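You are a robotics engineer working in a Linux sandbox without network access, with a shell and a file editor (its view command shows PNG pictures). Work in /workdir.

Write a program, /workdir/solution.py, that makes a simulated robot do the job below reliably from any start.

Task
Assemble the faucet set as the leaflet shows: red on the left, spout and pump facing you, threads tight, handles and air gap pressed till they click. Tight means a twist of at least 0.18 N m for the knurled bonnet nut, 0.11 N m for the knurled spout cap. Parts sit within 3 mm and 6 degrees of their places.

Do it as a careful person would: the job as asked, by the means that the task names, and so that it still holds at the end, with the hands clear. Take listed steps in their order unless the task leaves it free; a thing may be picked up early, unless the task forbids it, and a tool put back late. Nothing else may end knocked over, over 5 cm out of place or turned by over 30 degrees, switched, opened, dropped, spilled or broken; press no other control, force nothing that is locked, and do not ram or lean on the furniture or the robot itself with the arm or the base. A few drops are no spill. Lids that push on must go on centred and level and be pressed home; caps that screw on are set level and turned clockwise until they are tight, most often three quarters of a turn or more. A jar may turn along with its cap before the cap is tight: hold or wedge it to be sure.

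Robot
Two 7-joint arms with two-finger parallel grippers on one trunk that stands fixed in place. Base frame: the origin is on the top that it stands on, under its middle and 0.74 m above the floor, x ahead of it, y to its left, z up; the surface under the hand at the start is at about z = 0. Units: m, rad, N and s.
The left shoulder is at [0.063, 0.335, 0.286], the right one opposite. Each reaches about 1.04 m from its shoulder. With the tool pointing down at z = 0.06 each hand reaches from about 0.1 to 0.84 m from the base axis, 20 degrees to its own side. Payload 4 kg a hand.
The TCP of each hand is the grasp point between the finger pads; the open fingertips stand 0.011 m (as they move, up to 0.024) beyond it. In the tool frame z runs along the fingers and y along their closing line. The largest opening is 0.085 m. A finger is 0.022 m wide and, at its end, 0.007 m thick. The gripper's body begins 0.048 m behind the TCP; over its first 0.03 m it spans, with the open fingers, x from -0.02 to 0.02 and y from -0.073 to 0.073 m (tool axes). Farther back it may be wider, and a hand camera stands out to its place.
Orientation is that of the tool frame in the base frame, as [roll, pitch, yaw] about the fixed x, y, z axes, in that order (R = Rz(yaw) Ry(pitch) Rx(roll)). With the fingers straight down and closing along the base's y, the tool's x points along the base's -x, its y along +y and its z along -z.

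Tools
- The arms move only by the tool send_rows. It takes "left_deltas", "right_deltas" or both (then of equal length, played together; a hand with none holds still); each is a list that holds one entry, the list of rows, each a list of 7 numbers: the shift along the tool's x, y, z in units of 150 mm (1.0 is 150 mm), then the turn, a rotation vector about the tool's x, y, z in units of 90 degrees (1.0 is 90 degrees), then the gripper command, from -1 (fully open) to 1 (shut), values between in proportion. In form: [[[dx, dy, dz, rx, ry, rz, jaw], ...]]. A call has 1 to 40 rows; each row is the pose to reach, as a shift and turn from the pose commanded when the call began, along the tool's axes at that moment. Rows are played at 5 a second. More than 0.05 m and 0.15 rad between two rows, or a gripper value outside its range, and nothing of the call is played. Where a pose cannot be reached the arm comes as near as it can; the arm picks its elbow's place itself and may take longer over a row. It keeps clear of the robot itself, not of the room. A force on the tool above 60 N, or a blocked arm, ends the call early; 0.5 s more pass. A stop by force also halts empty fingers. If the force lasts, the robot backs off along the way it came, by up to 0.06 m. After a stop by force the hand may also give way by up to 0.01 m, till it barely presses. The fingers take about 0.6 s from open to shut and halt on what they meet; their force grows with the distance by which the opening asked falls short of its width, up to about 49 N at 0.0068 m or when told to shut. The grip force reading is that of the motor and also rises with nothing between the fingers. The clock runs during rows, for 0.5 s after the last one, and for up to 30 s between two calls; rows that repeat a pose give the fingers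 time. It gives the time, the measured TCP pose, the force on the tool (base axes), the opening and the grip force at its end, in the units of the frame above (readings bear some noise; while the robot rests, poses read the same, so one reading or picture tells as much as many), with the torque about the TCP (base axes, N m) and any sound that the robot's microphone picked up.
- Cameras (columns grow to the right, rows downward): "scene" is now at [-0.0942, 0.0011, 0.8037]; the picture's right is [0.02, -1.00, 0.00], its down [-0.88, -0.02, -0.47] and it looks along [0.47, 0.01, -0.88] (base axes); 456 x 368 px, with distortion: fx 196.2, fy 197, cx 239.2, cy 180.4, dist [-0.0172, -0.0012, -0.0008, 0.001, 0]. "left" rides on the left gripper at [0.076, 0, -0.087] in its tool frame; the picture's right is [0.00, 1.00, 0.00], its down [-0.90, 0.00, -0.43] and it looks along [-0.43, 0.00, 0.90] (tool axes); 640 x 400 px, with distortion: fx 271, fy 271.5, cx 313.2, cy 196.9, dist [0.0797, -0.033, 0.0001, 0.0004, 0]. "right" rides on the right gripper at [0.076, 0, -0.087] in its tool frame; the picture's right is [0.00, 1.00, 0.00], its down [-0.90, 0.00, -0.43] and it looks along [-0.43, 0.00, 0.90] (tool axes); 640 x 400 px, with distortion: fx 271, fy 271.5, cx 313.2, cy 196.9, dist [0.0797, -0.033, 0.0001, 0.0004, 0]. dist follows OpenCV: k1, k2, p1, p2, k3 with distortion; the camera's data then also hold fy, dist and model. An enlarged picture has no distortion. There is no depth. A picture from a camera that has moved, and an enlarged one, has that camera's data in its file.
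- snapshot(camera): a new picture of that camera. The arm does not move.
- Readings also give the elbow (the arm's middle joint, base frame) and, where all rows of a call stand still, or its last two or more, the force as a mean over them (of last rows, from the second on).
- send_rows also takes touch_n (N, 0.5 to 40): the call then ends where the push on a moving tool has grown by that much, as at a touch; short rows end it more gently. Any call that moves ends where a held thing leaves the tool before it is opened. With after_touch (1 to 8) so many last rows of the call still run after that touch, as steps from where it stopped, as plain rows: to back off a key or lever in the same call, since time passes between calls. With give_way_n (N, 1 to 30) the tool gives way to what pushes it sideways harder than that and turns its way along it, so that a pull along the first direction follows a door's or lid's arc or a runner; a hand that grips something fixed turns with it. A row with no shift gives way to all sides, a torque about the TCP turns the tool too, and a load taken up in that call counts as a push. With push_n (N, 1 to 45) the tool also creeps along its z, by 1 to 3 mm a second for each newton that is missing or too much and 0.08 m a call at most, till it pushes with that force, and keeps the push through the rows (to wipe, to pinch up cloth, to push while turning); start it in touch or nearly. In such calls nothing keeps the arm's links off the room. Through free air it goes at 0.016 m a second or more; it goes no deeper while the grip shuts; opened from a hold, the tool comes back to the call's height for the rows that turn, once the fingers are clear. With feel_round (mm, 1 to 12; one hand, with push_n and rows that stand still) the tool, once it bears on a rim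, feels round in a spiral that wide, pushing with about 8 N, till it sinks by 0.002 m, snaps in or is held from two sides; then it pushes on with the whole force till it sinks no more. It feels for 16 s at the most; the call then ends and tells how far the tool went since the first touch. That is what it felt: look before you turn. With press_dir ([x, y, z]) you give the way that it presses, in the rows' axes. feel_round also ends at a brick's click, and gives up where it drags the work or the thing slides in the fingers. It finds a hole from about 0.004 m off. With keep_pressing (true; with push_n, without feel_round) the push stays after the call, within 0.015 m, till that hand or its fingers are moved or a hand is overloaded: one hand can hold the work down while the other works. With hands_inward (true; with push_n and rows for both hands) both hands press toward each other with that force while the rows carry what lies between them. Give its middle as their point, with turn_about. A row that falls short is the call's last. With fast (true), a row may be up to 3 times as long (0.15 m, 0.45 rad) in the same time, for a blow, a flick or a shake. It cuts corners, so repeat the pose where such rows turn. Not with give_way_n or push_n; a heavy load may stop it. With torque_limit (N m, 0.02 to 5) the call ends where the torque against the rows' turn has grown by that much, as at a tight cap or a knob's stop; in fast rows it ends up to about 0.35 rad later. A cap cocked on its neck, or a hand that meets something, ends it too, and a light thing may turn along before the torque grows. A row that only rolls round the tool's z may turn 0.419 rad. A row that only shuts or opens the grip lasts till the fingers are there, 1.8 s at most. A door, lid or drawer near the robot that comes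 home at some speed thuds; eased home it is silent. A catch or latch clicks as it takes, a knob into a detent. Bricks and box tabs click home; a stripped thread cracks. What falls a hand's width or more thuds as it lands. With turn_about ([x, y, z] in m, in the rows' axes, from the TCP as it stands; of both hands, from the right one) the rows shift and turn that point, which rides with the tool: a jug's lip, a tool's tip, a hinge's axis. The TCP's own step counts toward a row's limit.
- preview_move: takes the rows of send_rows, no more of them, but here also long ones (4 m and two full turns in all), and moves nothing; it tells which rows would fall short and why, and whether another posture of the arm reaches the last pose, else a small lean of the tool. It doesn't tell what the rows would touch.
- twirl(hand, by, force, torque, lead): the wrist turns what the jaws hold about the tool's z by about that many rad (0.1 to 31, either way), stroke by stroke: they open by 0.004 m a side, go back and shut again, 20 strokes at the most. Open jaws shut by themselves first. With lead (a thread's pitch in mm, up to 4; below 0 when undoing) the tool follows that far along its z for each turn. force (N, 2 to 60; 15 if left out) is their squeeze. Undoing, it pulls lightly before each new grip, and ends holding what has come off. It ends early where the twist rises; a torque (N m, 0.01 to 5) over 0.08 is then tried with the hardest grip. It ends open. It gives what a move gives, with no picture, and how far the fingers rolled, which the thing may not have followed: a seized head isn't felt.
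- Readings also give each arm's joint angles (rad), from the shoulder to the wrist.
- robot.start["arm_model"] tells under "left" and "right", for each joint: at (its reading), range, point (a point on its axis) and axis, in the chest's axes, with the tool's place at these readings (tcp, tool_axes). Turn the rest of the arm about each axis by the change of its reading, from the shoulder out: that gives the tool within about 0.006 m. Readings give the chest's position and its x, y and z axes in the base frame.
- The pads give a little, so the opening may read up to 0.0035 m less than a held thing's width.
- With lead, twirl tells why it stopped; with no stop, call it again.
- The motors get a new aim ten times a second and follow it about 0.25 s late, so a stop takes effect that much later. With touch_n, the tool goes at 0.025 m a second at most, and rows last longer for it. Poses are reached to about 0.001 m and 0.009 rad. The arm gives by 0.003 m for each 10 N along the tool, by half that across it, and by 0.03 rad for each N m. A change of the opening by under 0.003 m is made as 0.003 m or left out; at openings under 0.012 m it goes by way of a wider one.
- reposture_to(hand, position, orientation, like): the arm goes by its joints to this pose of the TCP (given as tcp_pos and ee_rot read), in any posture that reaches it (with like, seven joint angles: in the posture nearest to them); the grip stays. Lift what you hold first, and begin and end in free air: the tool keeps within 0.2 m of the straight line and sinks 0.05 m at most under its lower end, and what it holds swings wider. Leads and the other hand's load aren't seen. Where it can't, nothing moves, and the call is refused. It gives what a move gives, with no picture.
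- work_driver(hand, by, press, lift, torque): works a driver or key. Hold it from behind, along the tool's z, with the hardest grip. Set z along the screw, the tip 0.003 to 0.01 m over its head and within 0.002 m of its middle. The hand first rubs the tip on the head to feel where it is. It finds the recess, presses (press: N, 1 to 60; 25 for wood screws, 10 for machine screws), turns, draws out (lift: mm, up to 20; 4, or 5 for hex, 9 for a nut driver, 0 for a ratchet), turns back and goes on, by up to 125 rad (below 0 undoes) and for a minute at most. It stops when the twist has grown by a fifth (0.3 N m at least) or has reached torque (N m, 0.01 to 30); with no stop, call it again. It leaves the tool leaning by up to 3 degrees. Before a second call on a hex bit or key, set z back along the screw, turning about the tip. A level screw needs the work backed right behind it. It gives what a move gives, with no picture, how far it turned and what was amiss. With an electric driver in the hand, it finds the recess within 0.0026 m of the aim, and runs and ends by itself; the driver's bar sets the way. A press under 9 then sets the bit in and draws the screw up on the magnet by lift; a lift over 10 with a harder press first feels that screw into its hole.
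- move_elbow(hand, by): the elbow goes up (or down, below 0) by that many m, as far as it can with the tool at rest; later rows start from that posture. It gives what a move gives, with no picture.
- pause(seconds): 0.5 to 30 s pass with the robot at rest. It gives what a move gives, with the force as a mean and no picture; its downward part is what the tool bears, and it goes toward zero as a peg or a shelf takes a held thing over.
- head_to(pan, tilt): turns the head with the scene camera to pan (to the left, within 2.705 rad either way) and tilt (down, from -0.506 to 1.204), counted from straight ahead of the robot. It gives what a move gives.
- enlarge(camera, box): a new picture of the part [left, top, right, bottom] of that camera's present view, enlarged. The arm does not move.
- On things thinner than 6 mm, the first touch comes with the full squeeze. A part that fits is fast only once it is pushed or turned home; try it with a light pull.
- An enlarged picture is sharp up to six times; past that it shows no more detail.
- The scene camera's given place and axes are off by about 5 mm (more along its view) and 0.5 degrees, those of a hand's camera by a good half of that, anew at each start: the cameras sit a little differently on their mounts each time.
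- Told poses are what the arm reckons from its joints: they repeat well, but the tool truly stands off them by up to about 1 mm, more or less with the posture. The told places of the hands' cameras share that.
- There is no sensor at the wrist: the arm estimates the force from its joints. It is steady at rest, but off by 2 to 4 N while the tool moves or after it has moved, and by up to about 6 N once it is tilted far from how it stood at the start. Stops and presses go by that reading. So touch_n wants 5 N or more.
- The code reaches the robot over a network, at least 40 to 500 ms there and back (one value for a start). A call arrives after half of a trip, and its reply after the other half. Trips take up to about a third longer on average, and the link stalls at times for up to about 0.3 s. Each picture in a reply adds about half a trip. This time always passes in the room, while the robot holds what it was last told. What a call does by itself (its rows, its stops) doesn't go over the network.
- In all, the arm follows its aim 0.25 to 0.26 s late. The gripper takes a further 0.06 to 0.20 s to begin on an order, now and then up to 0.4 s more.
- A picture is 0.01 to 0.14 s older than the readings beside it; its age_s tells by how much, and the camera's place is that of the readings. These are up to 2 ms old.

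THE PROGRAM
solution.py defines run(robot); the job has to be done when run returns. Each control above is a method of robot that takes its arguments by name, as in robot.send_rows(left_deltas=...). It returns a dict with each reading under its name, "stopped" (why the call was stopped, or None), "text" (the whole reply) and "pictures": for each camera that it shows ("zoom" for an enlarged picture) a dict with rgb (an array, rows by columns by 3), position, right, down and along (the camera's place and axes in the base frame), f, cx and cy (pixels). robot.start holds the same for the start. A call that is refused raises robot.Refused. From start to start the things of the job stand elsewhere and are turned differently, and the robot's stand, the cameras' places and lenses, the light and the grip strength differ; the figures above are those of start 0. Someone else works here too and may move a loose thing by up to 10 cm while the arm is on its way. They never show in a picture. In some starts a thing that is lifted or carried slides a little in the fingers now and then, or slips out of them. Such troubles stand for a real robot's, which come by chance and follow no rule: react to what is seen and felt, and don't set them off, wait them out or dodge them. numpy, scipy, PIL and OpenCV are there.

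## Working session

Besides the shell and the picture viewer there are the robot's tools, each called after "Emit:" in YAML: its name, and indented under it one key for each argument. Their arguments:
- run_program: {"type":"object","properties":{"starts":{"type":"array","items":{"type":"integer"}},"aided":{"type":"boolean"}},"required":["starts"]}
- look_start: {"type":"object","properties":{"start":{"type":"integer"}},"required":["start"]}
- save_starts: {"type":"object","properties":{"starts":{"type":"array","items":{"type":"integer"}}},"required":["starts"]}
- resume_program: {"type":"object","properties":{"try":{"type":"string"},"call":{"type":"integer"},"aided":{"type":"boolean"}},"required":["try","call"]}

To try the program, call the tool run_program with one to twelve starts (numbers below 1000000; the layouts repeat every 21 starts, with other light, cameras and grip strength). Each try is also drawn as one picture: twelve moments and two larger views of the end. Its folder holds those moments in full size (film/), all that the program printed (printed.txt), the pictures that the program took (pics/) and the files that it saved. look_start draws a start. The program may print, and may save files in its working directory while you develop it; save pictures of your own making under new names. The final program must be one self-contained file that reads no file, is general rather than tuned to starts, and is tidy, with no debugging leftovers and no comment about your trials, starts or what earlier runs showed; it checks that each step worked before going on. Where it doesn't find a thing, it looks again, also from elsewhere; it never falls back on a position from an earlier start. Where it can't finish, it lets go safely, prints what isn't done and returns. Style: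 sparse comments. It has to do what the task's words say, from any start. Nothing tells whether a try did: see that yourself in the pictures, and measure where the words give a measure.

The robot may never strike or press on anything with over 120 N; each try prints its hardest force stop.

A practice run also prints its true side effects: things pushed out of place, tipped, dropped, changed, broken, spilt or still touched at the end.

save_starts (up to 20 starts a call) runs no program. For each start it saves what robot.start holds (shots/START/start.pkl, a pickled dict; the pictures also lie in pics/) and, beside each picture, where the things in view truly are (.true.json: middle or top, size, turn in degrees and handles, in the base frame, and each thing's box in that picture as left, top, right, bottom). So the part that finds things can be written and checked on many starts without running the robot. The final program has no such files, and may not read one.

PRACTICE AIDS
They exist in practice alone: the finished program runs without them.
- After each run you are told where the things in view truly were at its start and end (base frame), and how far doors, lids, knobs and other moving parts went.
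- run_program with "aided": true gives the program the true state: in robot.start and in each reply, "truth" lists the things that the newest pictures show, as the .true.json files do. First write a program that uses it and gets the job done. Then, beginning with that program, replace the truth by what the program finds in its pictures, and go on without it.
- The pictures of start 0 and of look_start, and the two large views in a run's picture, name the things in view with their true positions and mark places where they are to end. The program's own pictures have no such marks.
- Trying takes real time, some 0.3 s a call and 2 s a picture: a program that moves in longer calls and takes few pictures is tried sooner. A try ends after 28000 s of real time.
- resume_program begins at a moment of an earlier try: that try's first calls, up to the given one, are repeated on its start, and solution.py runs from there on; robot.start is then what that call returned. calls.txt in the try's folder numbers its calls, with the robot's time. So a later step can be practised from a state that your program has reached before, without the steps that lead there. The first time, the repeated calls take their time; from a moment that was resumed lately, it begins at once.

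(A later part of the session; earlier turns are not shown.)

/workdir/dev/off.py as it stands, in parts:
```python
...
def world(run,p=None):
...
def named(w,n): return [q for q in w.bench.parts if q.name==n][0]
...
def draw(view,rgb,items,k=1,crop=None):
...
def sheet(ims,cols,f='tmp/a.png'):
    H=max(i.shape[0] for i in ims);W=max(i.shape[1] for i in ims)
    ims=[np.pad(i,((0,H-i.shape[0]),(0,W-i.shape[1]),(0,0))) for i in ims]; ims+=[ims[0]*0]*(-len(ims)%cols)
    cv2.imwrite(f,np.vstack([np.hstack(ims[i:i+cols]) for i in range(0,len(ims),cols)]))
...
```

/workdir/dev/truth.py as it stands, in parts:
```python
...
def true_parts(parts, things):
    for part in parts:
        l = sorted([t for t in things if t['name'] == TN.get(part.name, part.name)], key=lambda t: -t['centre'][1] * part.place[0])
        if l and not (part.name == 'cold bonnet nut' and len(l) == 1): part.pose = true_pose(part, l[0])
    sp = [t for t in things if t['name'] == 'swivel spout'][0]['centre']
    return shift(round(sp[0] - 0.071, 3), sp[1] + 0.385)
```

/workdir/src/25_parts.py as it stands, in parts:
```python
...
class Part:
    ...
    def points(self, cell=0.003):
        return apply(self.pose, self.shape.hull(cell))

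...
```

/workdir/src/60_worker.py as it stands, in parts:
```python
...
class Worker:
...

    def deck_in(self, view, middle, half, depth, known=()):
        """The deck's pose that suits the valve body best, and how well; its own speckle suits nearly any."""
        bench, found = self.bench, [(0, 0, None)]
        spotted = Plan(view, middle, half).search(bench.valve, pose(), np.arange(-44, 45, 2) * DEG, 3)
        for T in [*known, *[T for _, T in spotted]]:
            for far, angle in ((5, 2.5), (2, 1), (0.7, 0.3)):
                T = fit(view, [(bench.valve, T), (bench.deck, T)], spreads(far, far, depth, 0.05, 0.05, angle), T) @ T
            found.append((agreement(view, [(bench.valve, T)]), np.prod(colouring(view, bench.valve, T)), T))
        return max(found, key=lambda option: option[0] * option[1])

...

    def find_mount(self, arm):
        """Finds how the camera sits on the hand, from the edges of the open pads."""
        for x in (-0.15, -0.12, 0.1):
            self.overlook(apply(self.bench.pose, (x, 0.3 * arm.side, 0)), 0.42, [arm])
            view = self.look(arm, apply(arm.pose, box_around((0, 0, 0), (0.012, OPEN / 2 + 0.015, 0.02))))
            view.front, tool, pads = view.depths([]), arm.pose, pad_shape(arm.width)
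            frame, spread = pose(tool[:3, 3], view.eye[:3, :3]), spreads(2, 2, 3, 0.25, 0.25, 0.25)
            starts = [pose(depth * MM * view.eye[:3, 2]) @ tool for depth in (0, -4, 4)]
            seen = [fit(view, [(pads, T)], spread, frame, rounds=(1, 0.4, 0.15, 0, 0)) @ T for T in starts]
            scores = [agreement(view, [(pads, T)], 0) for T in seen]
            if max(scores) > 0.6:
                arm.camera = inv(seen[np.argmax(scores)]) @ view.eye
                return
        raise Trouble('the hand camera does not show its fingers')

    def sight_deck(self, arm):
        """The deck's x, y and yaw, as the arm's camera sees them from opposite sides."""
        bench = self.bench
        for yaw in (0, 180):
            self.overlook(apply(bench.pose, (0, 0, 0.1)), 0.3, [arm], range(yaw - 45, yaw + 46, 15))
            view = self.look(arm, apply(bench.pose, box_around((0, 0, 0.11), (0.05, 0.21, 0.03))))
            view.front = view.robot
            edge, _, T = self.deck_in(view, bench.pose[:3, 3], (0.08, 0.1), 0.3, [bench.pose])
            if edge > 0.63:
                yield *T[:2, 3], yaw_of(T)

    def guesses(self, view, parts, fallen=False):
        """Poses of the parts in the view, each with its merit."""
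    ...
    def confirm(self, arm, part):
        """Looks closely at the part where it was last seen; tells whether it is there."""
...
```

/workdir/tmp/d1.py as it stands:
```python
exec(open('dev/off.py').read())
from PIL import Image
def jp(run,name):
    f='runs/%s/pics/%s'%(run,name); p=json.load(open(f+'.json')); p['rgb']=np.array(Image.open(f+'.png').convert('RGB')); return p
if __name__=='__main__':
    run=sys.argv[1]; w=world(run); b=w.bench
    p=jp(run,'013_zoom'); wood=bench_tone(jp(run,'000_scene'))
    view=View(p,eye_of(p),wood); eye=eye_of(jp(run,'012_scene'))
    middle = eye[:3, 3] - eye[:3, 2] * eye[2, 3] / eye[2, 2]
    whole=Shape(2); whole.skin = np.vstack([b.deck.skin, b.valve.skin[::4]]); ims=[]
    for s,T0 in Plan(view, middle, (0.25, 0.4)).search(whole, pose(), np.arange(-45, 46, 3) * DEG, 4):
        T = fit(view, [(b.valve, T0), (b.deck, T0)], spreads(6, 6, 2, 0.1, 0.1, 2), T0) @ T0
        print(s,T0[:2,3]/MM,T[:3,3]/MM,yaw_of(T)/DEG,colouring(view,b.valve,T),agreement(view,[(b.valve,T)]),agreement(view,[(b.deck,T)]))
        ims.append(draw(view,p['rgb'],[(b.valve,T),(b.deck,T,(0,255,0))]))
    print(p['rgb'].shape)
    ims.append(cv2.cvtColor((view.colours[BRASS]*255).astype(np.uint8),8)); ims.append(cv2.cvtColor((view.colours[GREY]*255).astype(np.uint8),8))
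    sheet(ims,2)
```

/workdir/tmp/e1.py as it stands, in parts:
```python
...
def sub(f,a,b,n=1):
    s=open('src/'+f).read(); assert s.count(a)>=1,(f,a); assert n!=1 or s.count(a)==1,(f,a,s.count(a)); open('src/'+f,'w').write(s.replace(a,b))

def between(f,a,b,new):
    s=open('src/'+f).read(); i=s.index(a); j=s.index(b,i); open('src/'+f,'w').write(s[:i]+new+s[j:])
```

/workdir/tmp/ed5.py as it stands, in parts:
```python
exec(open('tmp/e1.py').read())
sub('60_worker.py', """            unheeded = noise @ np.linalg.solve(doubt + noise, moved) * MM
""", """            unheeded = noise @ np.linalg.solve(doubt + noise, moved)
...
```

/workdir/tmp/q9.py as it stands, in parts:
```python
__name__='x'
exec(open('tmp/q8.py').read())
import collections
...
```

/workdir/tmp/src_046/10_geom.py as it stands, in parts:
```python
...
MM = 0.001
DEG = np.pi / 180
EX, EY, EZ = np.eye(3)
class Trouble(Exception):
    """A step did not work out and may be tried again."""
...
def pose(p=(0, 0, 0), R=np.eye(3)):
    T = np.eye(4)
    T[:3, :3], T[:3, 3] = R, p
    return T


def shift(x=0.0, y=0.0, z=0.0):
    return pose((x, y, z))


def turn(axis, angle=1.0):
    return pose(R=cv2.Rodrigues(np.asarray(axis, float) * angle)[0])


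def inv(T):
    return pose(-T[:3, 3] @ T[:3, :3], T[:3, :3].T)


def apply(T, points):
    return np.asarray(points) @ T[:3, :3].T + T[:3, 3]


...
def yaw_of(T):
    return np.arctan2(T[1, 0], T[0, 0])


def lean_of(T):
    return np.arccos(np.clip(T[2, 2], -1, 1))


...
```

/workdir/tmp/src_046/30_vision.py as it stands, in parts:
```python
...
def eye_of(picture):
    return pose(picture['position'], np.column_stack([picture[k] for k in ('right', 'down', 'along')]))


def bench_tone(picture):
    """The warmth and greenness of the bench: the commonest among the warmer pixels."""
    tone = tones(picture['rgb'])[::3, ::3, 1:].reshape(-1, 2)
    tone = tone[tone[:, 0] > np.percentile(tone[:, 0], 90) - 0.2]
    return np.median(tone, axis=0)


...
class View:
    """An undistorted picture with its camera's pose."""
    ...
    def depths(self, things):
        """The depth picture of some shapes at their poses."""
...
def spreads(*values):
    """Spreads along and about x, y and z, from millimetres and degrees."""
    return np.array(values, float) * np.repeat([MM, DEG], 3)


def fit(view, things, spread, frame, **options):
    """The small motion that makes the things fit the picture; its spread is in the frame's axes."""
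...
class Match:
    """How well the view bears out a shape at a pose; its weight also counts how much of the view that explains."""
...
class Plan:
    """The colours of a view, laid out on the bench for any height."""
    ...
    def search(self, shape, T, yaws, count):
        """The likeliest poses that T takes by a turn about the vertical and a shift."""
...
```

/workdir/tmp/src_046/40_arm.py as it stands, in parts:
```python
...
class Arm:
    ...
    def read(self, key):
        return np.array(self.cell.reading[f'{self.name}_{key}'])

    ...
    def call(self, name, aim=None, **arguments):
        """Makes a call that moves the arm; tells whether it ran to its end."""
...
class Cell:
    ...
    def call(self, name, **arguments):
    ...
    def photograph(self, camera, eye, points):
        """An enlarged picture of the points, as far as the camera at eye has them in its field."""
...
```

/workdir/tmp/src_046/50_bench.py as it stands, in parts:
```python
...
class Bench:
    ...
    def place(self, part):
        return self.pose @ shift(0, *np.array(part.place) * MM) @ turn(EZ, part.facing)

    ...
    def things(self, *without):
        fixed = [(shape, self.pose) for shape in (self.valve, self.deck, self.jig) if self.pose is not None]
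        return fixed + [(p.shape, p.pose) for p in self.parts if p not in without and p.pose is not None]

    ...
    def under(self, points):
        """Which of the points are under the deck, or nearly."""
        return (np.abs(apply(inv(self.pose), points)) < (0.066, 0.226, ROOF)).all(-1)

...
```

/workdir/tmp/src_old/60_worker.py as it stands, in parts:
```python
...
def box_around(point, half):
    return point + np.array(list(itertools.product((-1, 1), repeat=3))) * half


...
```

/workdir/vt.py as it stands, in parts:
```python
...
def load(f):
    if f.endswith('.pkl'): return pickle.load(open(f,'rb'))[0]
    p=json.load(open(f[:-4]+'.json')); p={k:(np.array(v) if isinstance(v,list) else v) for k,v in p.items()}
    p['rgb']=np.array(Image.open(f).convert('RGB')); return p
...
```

View /workdir/tmp/b.png

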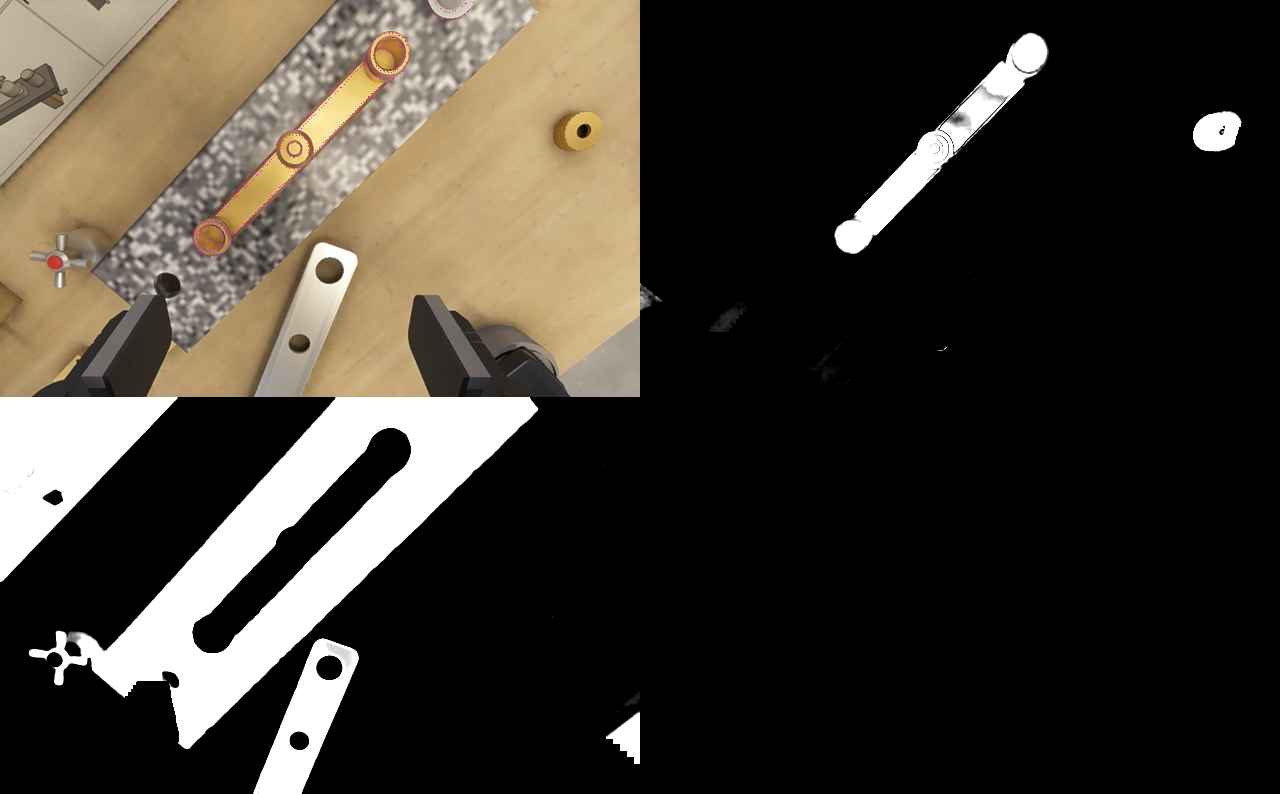

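View /workdir/tmp/a.png

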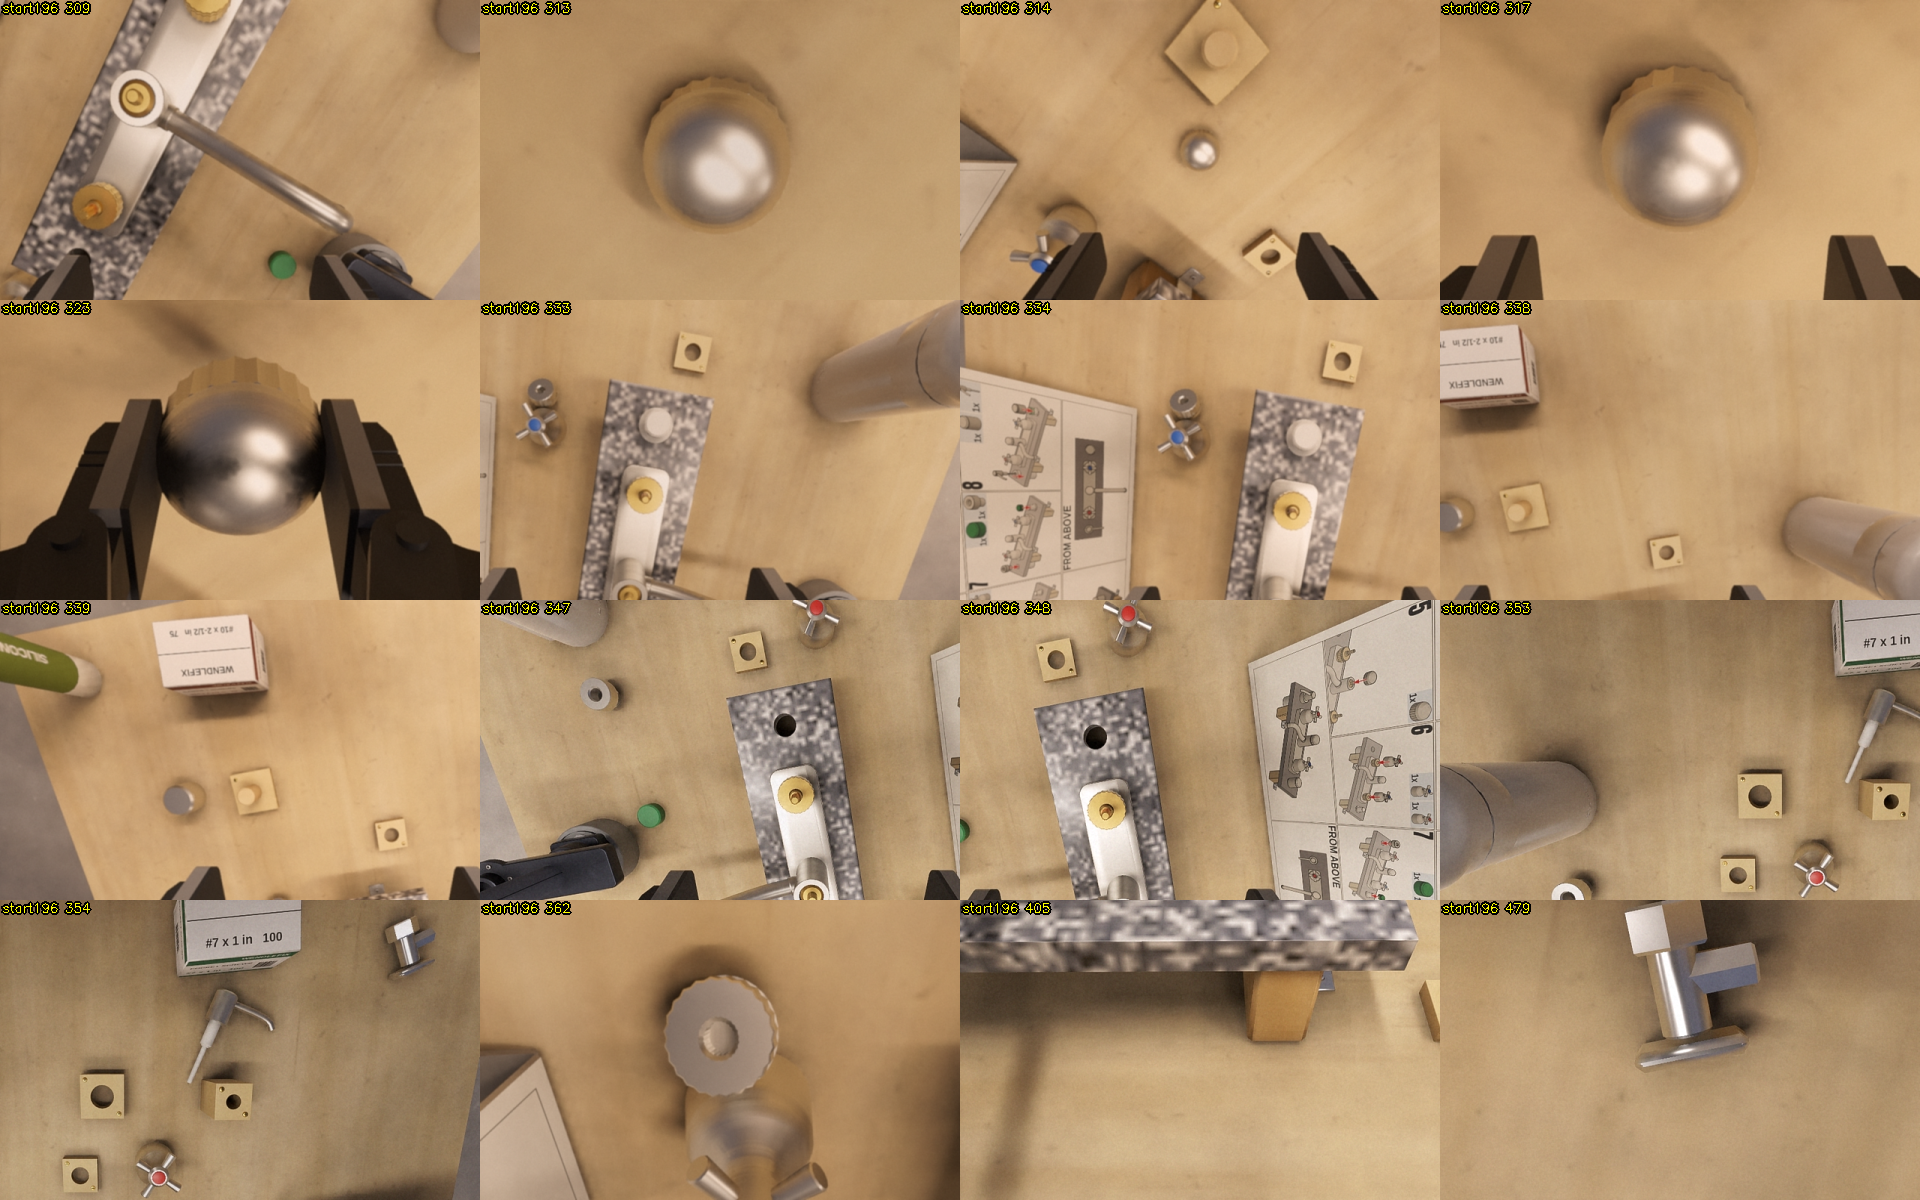

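```bash
cd /workdir && python3 - <<'E'
exec(open('tmp/e1.py').read())
between('60_worker.py',"    def deck_in(self","    def find_mount(self, arm):",'''    def fit_deck(self, view, T, depth):
        """The deck's pose near T, and how well the valve body bears it out; its own speckle suits nearly any pose."""
        bench = self.bench
        for far, angle in ((5, 2.5), (2, 1), (0.7, 0.3)):
            T = fit(view, [(bench.valve, T), (bench.deck, T)], spreads(far, far, depth, 0.05, 0.05, angle), T) @ T
        return Match(view, bench.valve, T, 0)

    def find_deck(self):
        """Finds the deck roughly, with the head's camera."""
        for pan in (0.0, 0.45, -0.45):
            self.cell.call('head_to', pan=pan, tilt=1.05)
            eye = eye_of(self.cell.call('snapshot', camera='scene')['pictures']['scene'])
            middle = eye[:3, 3] - eye[:3, 2] * eye[2, 3] / eye[2, 2]
            picture = self.cell.photograph('scene', eye, box_around(middle, (0.21, 0.42, 0)))
            view = View(picture, eye_of(picture), self.cell.wood['scene'])
            spotted = Plan(view, middle, (0.25, 0.4)).search(self.bench.valve, pose(), np.arange(-44, 45, 2) * DEG, 4)
            fits = [self.fit_deck(view, T, 2) for _, T in spotted]
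            seen = max(fits, key=lambda seen: seen.edge * seen.colour, default=None)
            if seen and seen.edge * seen.colour > 0.4 and seen.share > 0.9:
                self.bench.pose = shift(*seen.pose[:2, 3]) @ turn(EZ, yaw_of(seen.pose))
                return
        raise Trouble('the deck is not to be seen')

''')
sub('60_worker.py','''            edge, _, T = self.deck_in(view, bench.pose[:3, 3], (0.08, 0.1), 0.3, [bench.pose])
            if edge > 0.63:
                yield *T[:2, 3], yaw_of(T)
''','''            seen = self.fit_deck(view, bench.pose, 0.3)
            if seen.edge > 0.63:
                yield *seen.pose[:2, 3], yaw_of(seen.pose)
''')
E
cat > tmp/d7.py <<'E'
exec(open('tmp/d1.py').read().split("if __name__")[0])
run='047_start196'; w=world(run); b=w.bench; b.pose=shift(.315,-.05)
wood=bench_tone(jp(run,'000_right'))
cap,handle,collar,cover=[named(w,n) for n in ('spout cap','cold handle','pump collar','air gap cover')]
for q in b.parts[:6]: q.pose,q.fitted=b.place(q),True
handle.pose=shift(.461,-.207)@turn(EZ,37*DEG); collar.pose=shift(.075,.214); cover.pose=shift(.566,-.445)
p=jp(run,'333_zoom'); v=View(p,eye_of(p),wood)
G=sorted(w.guesses(v,[cap],True),key=lambda g:-g[0])
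for m,_,T,_ in G[:6]: print(round(m,2),T[:3,3]/MM,round(lean_of(T)/DEG))
T=min(G,key=lambda g:np.linalg.norm(g[2][:2,3]-(.46,-.25)))[2]; cap.pose=T; cap.handled=True
ims=[]
for n in sys.argv[1:]:
    p=jp(run,n+'_zoom'); v=View(p,eye_of(p),wood); cap.pose=T
    t=v.depths(b.things(cap)); k=2*int(.003*v.f/.3)+1; v.front=np.minimum(t,cv2.erode(t,np.ones((k,k),np.uint8))+.01)
    w.look=lambda *a: v
    _m=match
    def match(view,shape,*a,**k):
        r=_m(view,shape,*a,**k); print('  ',[q.name for q in b.parts if q.shape is shape][0],'e%.2f c%.2f s%.2f w%.1f #%d'%(r.edge,r.colour,r.share,r.weight,r.trial),r.pose[:3,3]/MM,round(lean_of(r.pose)/DEG)); ims.append(draw(v,p['rgb'],[(shape,r.pose)],1,200)); return r
    print(w.confirm(None,cap)); match=_m
sheet(ims,8)
E
python3 tmp/d7.py 362
```

```text
0.47 [ 473.14 -244.72   23.92] 180
0.46 [ 482.2  -254.01   18.32] 90
0.31 [ 275.92 -143.68  107.92] 180
0.26 [ 476.37 -246.11    0.01] 0
   spout cap e0.89 c0.98 s1.00 w6.0 #3 [ 473.79 -252.34   26.7 ] 153
   spout cap e0.52 c0.96 s0.98 w1.8 #0 [ 474.3  -239.5     0.01] 0
   spout cap e0.53 c0.98 s1.00 w2.3 #0 [ 473.18 -246.77   23.92] 180
   spout cap e0.53 c0.94 s1.00 w1.8 #0 [ 472.64 -238.9    18.29] 90
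   spout cap e0.50 c0.95 s1.00 w1.5 #0 [ 468.27 -240.41   18.3 ] 90
   spout cap e0.52 c0.94 s1.00 w1.5 #0 [ 467.96 -246.97   18.29] 90
   spout cap e0.39 c0.94 s1.00 w1.0 #0 [ 466.46 -249.72   18.3 ] 90
   spout cap e0.40 c0.92 s1.00 w0.6 #0 [ 469.8  -256.71   18.31] 90
   spout cap e0.39 c0.94 s1.00 w0.8 #0 [ 473.47 -254.49   18.33] 90
   spout cap e0.44 c0.96 s1.00 w0.9 #0 [ 476.81 -250.11   18.31] 90
   spout cap e0.54 c0.94 s1.00 w1.5 #0 [ 479.1  -247.27   18.3 ] 90
   spout cap e0.45 c0.94 s1.00 w1.1 #0 [ 478.85 -240.99   18.3 ] 90
   spout cap e0.50 c0.94 s1.00 w1.6 #0 [ 474.68 -239.08   18.3 ] 90
   spout cap e0.53 c0.98 s1.00 w2.3 #0 [ 473.17 -246.84   23.94] 180
   pump collar e0.29 c0.53 s0.93 w-1.0 #0 [ 473.7  -244.01    0.07] 153
   air gap cover e0.41 c0.79 s0.78 w0.6 #0 [ 474.54 -237.29    0.1 ] 153
True
```

View /workdir/tmp/a.png

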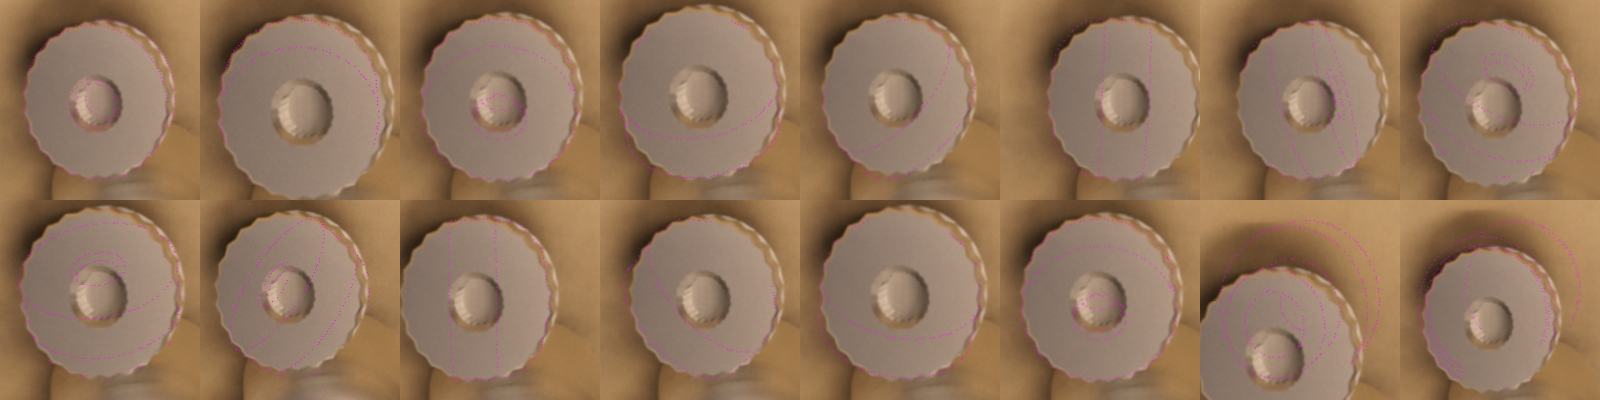

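```bash
cd /workdir && python3 - <<'E'
s=open('tmp/q9.py').read().replace("__name__='x'\nexec(open('tmp/q8.py').read())","exec(open('tmp/q8.py').read().split('if __name__')[0])")
open('tmp/q9.py','w').write(s)
E
python3 tmp/q9.py 18 82 134 111 88 64 126 5 | cut -c1-400; sed -n '/^def tip_reach/,/^def limb_shape/p' src/20_shapes.py
```

```text
== 18 046_start186 cold bonnet nut (0, 0) [64. 29.]
{(40, 60, 'clutter'): 5, (40, 45, 'clutter'): 6, (40, 30, 'clutter'): 2}
== 82 046_start187 cold bonnet nut (90, 0) [ 68. 162.]
{}
== 134 045_start176 pump collar (180, 0) [64.  2.]
{(40, 30, 'clutter'): 1, (40, 45, 'clutter'): 6, (40, 60, 'clutter'): 5, (40, 30, 'forearm'): 1, (40, 30, 'ik'): 1, (25, 30, 'clutter'): 1, (25, 45, 'clutter'): 2, (25, 60, 'clutter'): 3, (25, 30, 'forearm'): 1, (25, 30, 'ik'): 1}
== 111 045_start174 air gap cover (180, 0) [  64. -115.]
{(43, 45, 'clutter'): 2, (43, 60, 'clutter'): 2}
== 88 045_start172 hot cartridge (105, 0) [ 63. -85.]
def tip_reach(width):
    """How far the fingertips stand beyond the TCP at this opening."""
    return np.sqrt(0.0575 ** 2 - (width / 2 - 0.0055) ** 2) - 0.0328


def by_millimetre(build):
    cached = functools.cache(build)
    return lambda width: cached(int(np.clip(round(width / MM), 0, 85)) * MM)


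def finger_blocks(width):
    """Pad, pad holder and link of a finger, each as half width, thickness, back end and front end."""
    tip = tip_reach(width) / MM
    return [(11, 7, tip - 37, tip), (9, 13, tip - 33, tip - 7), (19, 32, -50, tip - 33)]


@by_millimetre
def finger_shape(width):
    shape = Shape(2)
    for (half, thick, low, high), side in itertools.product(finger_blocks(width), (-1, 1)):
        shape.block(ANY, (0, side * (width / MM + thick) / 2), (half, thick / 2), low, high)
    return shape


def pad_shape(width):
    """The edges of the finger pads that the hand's camera sees."""
    tip, shape = tip_reach(width) / MM, Shape()
    for side in (-1, 1):
        y = side * (width / 2 / MM + np.array([-0.07, 1.42, 6.54]))
        lines = [((10.8, at, tip - 34), (10.8, at, tip - 4), EX, EY) for at in y]
        lines += [((10.8, y[1], z), (10.8, y[2], z), EX, EZ) for z in (tip - 3.2, tip - 37.1)]
        lines += [((-10.8, y[0], tip - 34), (-10.8, y[0], tip - 5), EX, -side * EY),
                  ((-7, y[0], tip), (7, y[0], tip), EZ, -side * EY)]
        for a, b, *normals in lines:
            shape.add(pose(), np.linspace(a, b, 24), *normals)
    return shape


@by_millimetre
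def hand_points(width):
    """Points on the hand, its camera and the wrist, with 3 mm to spare behind the fingers."""
    body = Shape(8).block(ANY, (0, 0), (23, 67 + width / MM / 10), -100, -43)
    body.block(ANY, (-7, 0), (51, 42), -150, -76, 20).block(ANY, (70, 0), (32, 20), -125, -73)
    body.lathe(ANY, [(48, -330), (48, -150)])
    return np.vstack([finger_shape(width).hull(0.004), body.hull(0.01)])


@functools.cache
def limb_shape(length):/workdir/tmp/q9.py:12: RuntimeWarning: invalid value encountered in arccos
  entry,tucked=b.entry(T,min(g.width+.014,OPEN)); hand=hand_points(g.width+.007); key=(round(g.width/MM),round(np.arccos(-T[2,2])/DEG/15)*15)
Traceback (most recent call last):
  File "/workdir/tmp/q9.py", line 12, in <module>
    entry,tucked=b.entry(T,min(g.width+.014,OPEN)); hand=hand_points(g.width+.007); key=(round(g.width/MM),round(np.arccos(-T[2,2])/DEG/15)*15)
                                                                                                           ~~~~~^^^^^^^^^^^^^^^^^^^^^^^^^^^
ValueError: cannot convert float NaN to integer
```

View /workdir/tmp/a.png

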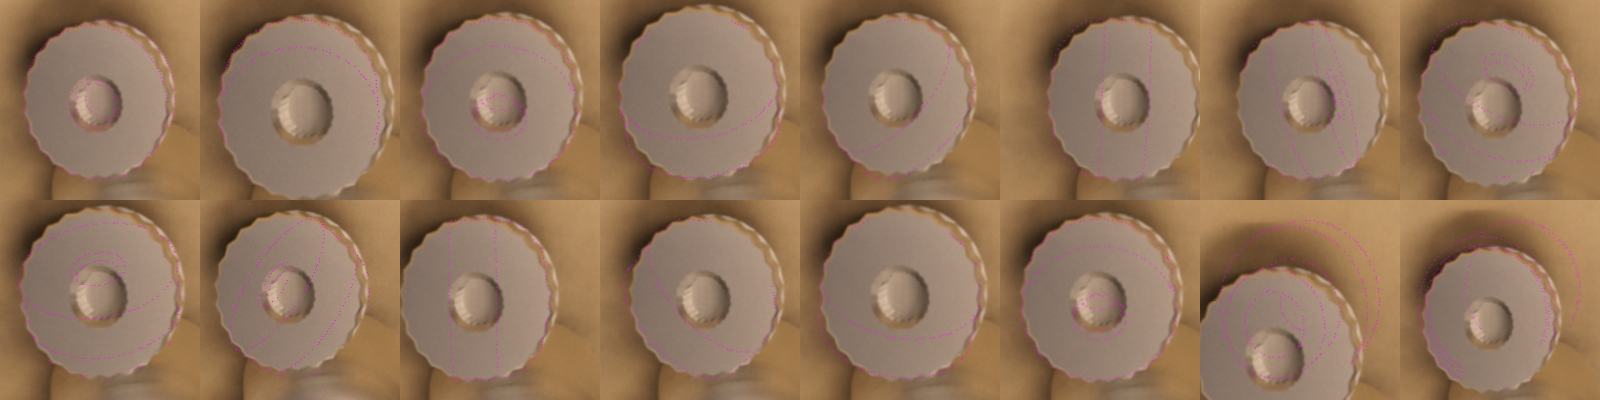

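```bash
cd /workdir && grep -n "^def circle" -A6 src/20_shapes.py; cat tmp/e1.py; grep -h " confirm " runs/04[1-6]_start*/log.txt | awk '{print $4}' | sort | uniq -c; grep -h " confirm False" runs/04[1-6]_start*/log.txt runs/037_start*/log.txt | cut -c1-170 | head -12; python3 - <<'E'
exec(open('dev/off.py').read())
for k in range(21):
    w=world('0_start%d'%k); b=w.bench
    f=glob.glob('shots/%d/pics/*scene*.true.json'%k)[0]; d=json.load(open(f)); d=d['things'] if isinstance(d,dict) else d
    b.pose=true_parts(b.parts,d)
    for q in b.parts:
        if q.pose is not None and b.under(q.points()).any(): print(k,q.name,apply(inv(b.pose),q.middle)/MM,b.under(q.middle))
E
```

```text
6:def circle(radius, step):
7-    a = np.linspace(0, 2 * np.pi, max(8, int(2 * np.pi * radius / step)), endpoint=False)
8-    return np.column_stack([np.cos(a), np.sin(a), 0 * a])
9-
10-
11-def pointing(origin, direction):
12-    z = unit(np.asarray(direction, float))
import re
def sub(f,a,b,n=1):
    s=open('src/'+f).read(); assert s.count(a)>=1,(f,a); assert n!=1 or s.count(a)==1,(f,a,s.count(a)); open('src/'+f,'w').write(s.replace(a,b))

def between(f,a,b,new):
    s=open('src/'+f).read(); i=s.index(a); j=s.index(b,i); open('src/'+f,'w').write(s[:i]+new+s[j:])
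    106 False
   1440 True
307 t774 confirm False like 0.01 0.00 1.00 w-1.0 #0 / 0.01 0.00 1.00 w-1.8 #0 / 0.02 0.00 1.00 w-1.8 #0 err[52.  49.4 -0. ] lean 0/0
164 t305 confirm False like 0.00 0.00 1.00 w-1.8 #0 err[-42.8  44.   -0.1] lean 0/0
168 t311 confirm False like 0.00 0.00 1.00 w-1.8 #0 err[-69.8  72.   -0.1] lean 0/0
216 t419 confirm False like 0.44 0.45 1.00 w0.7 #3 / 0.21 0.21 1.00 w-1.0 #0 / 0.33 0.27 1.00 w-0.2 #0 err[33.6 -0.2 -1.1] lean 90/90
597 t1415 confirm False like 0.64 0.79 0.99 w2.0 #0 / 0.56 0.69 1.00 w0.8 #0 / 0.70 0.82 1.00 w2.4 #0 err[ -8.4  25.  -18. ] lean 0/69
757 t1772 confirm False like 0.52 0.47 1.00 w1.1 #0 / 0.40 0.32 1.00 w-0.1 #0 / 0.47 0.42 1.00 w1.0 #0 err[-23.3   0.9   2.5] lean 0/180
793 t1876 confirm False like 0.40 0.09 1.00 w-0.4 #0 / 0.35 0.14 1.00 w-0.7 #0 / 0.42 0.28 1.00 w0.1 #0 err[-29.7 396.3   2.5] lean 0/180
834 t1990 confirm False like 0.33 0.65 1.00 w-0.3 #0 / 0.27 0.67 1.00 w-1.4 #0 / 0.41 0.99 1.00 w1.3 #0 err[ -6.  396.8 -45.9] lean 90/180
875 t2109 confirm False like 0.00 0.00 0.00 w-0.1 #0 / 0.00 0.00 0.00 w-0.1 #0 / 0.00 0.00 0.00 w-0.1 #0 err[-20.3 446.8 -46. ] lean 90/180
879 t2118 confirm False like 0.33 0.93 1.00 w0.1 #0 / 0.20 0.82 0.94 w-2.1 #0 / 0.36 0.70 0.89 w0.7 #0 err[-20.3 446.8 -46. ] lean 90/180
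941 t2294 confirm False like 0.67 0.18 1.00 w2.1 #0 / 0.54 0.47 1.00 w1.1 #0 / 0.71 0.23 1.00 w2.7 #0 err[ -9.9 458.6 -46. ] lean 90/180
973 t2390 confirm False like 0.39 1.00 1.00 w1.3 #0 / 0.30 0.79 1.00 w-0.7 #0 / 0.49 0.85 1.00 w2.1 #0 err[   5.7 -678.8  -46. ] lean 90/180
6 deck plate [90.63 53.22 14.24] False
10 deck plate [-134.87  -40.41   14.24] False
17 deck plate [-149.08  -92.58   14.24] False
```

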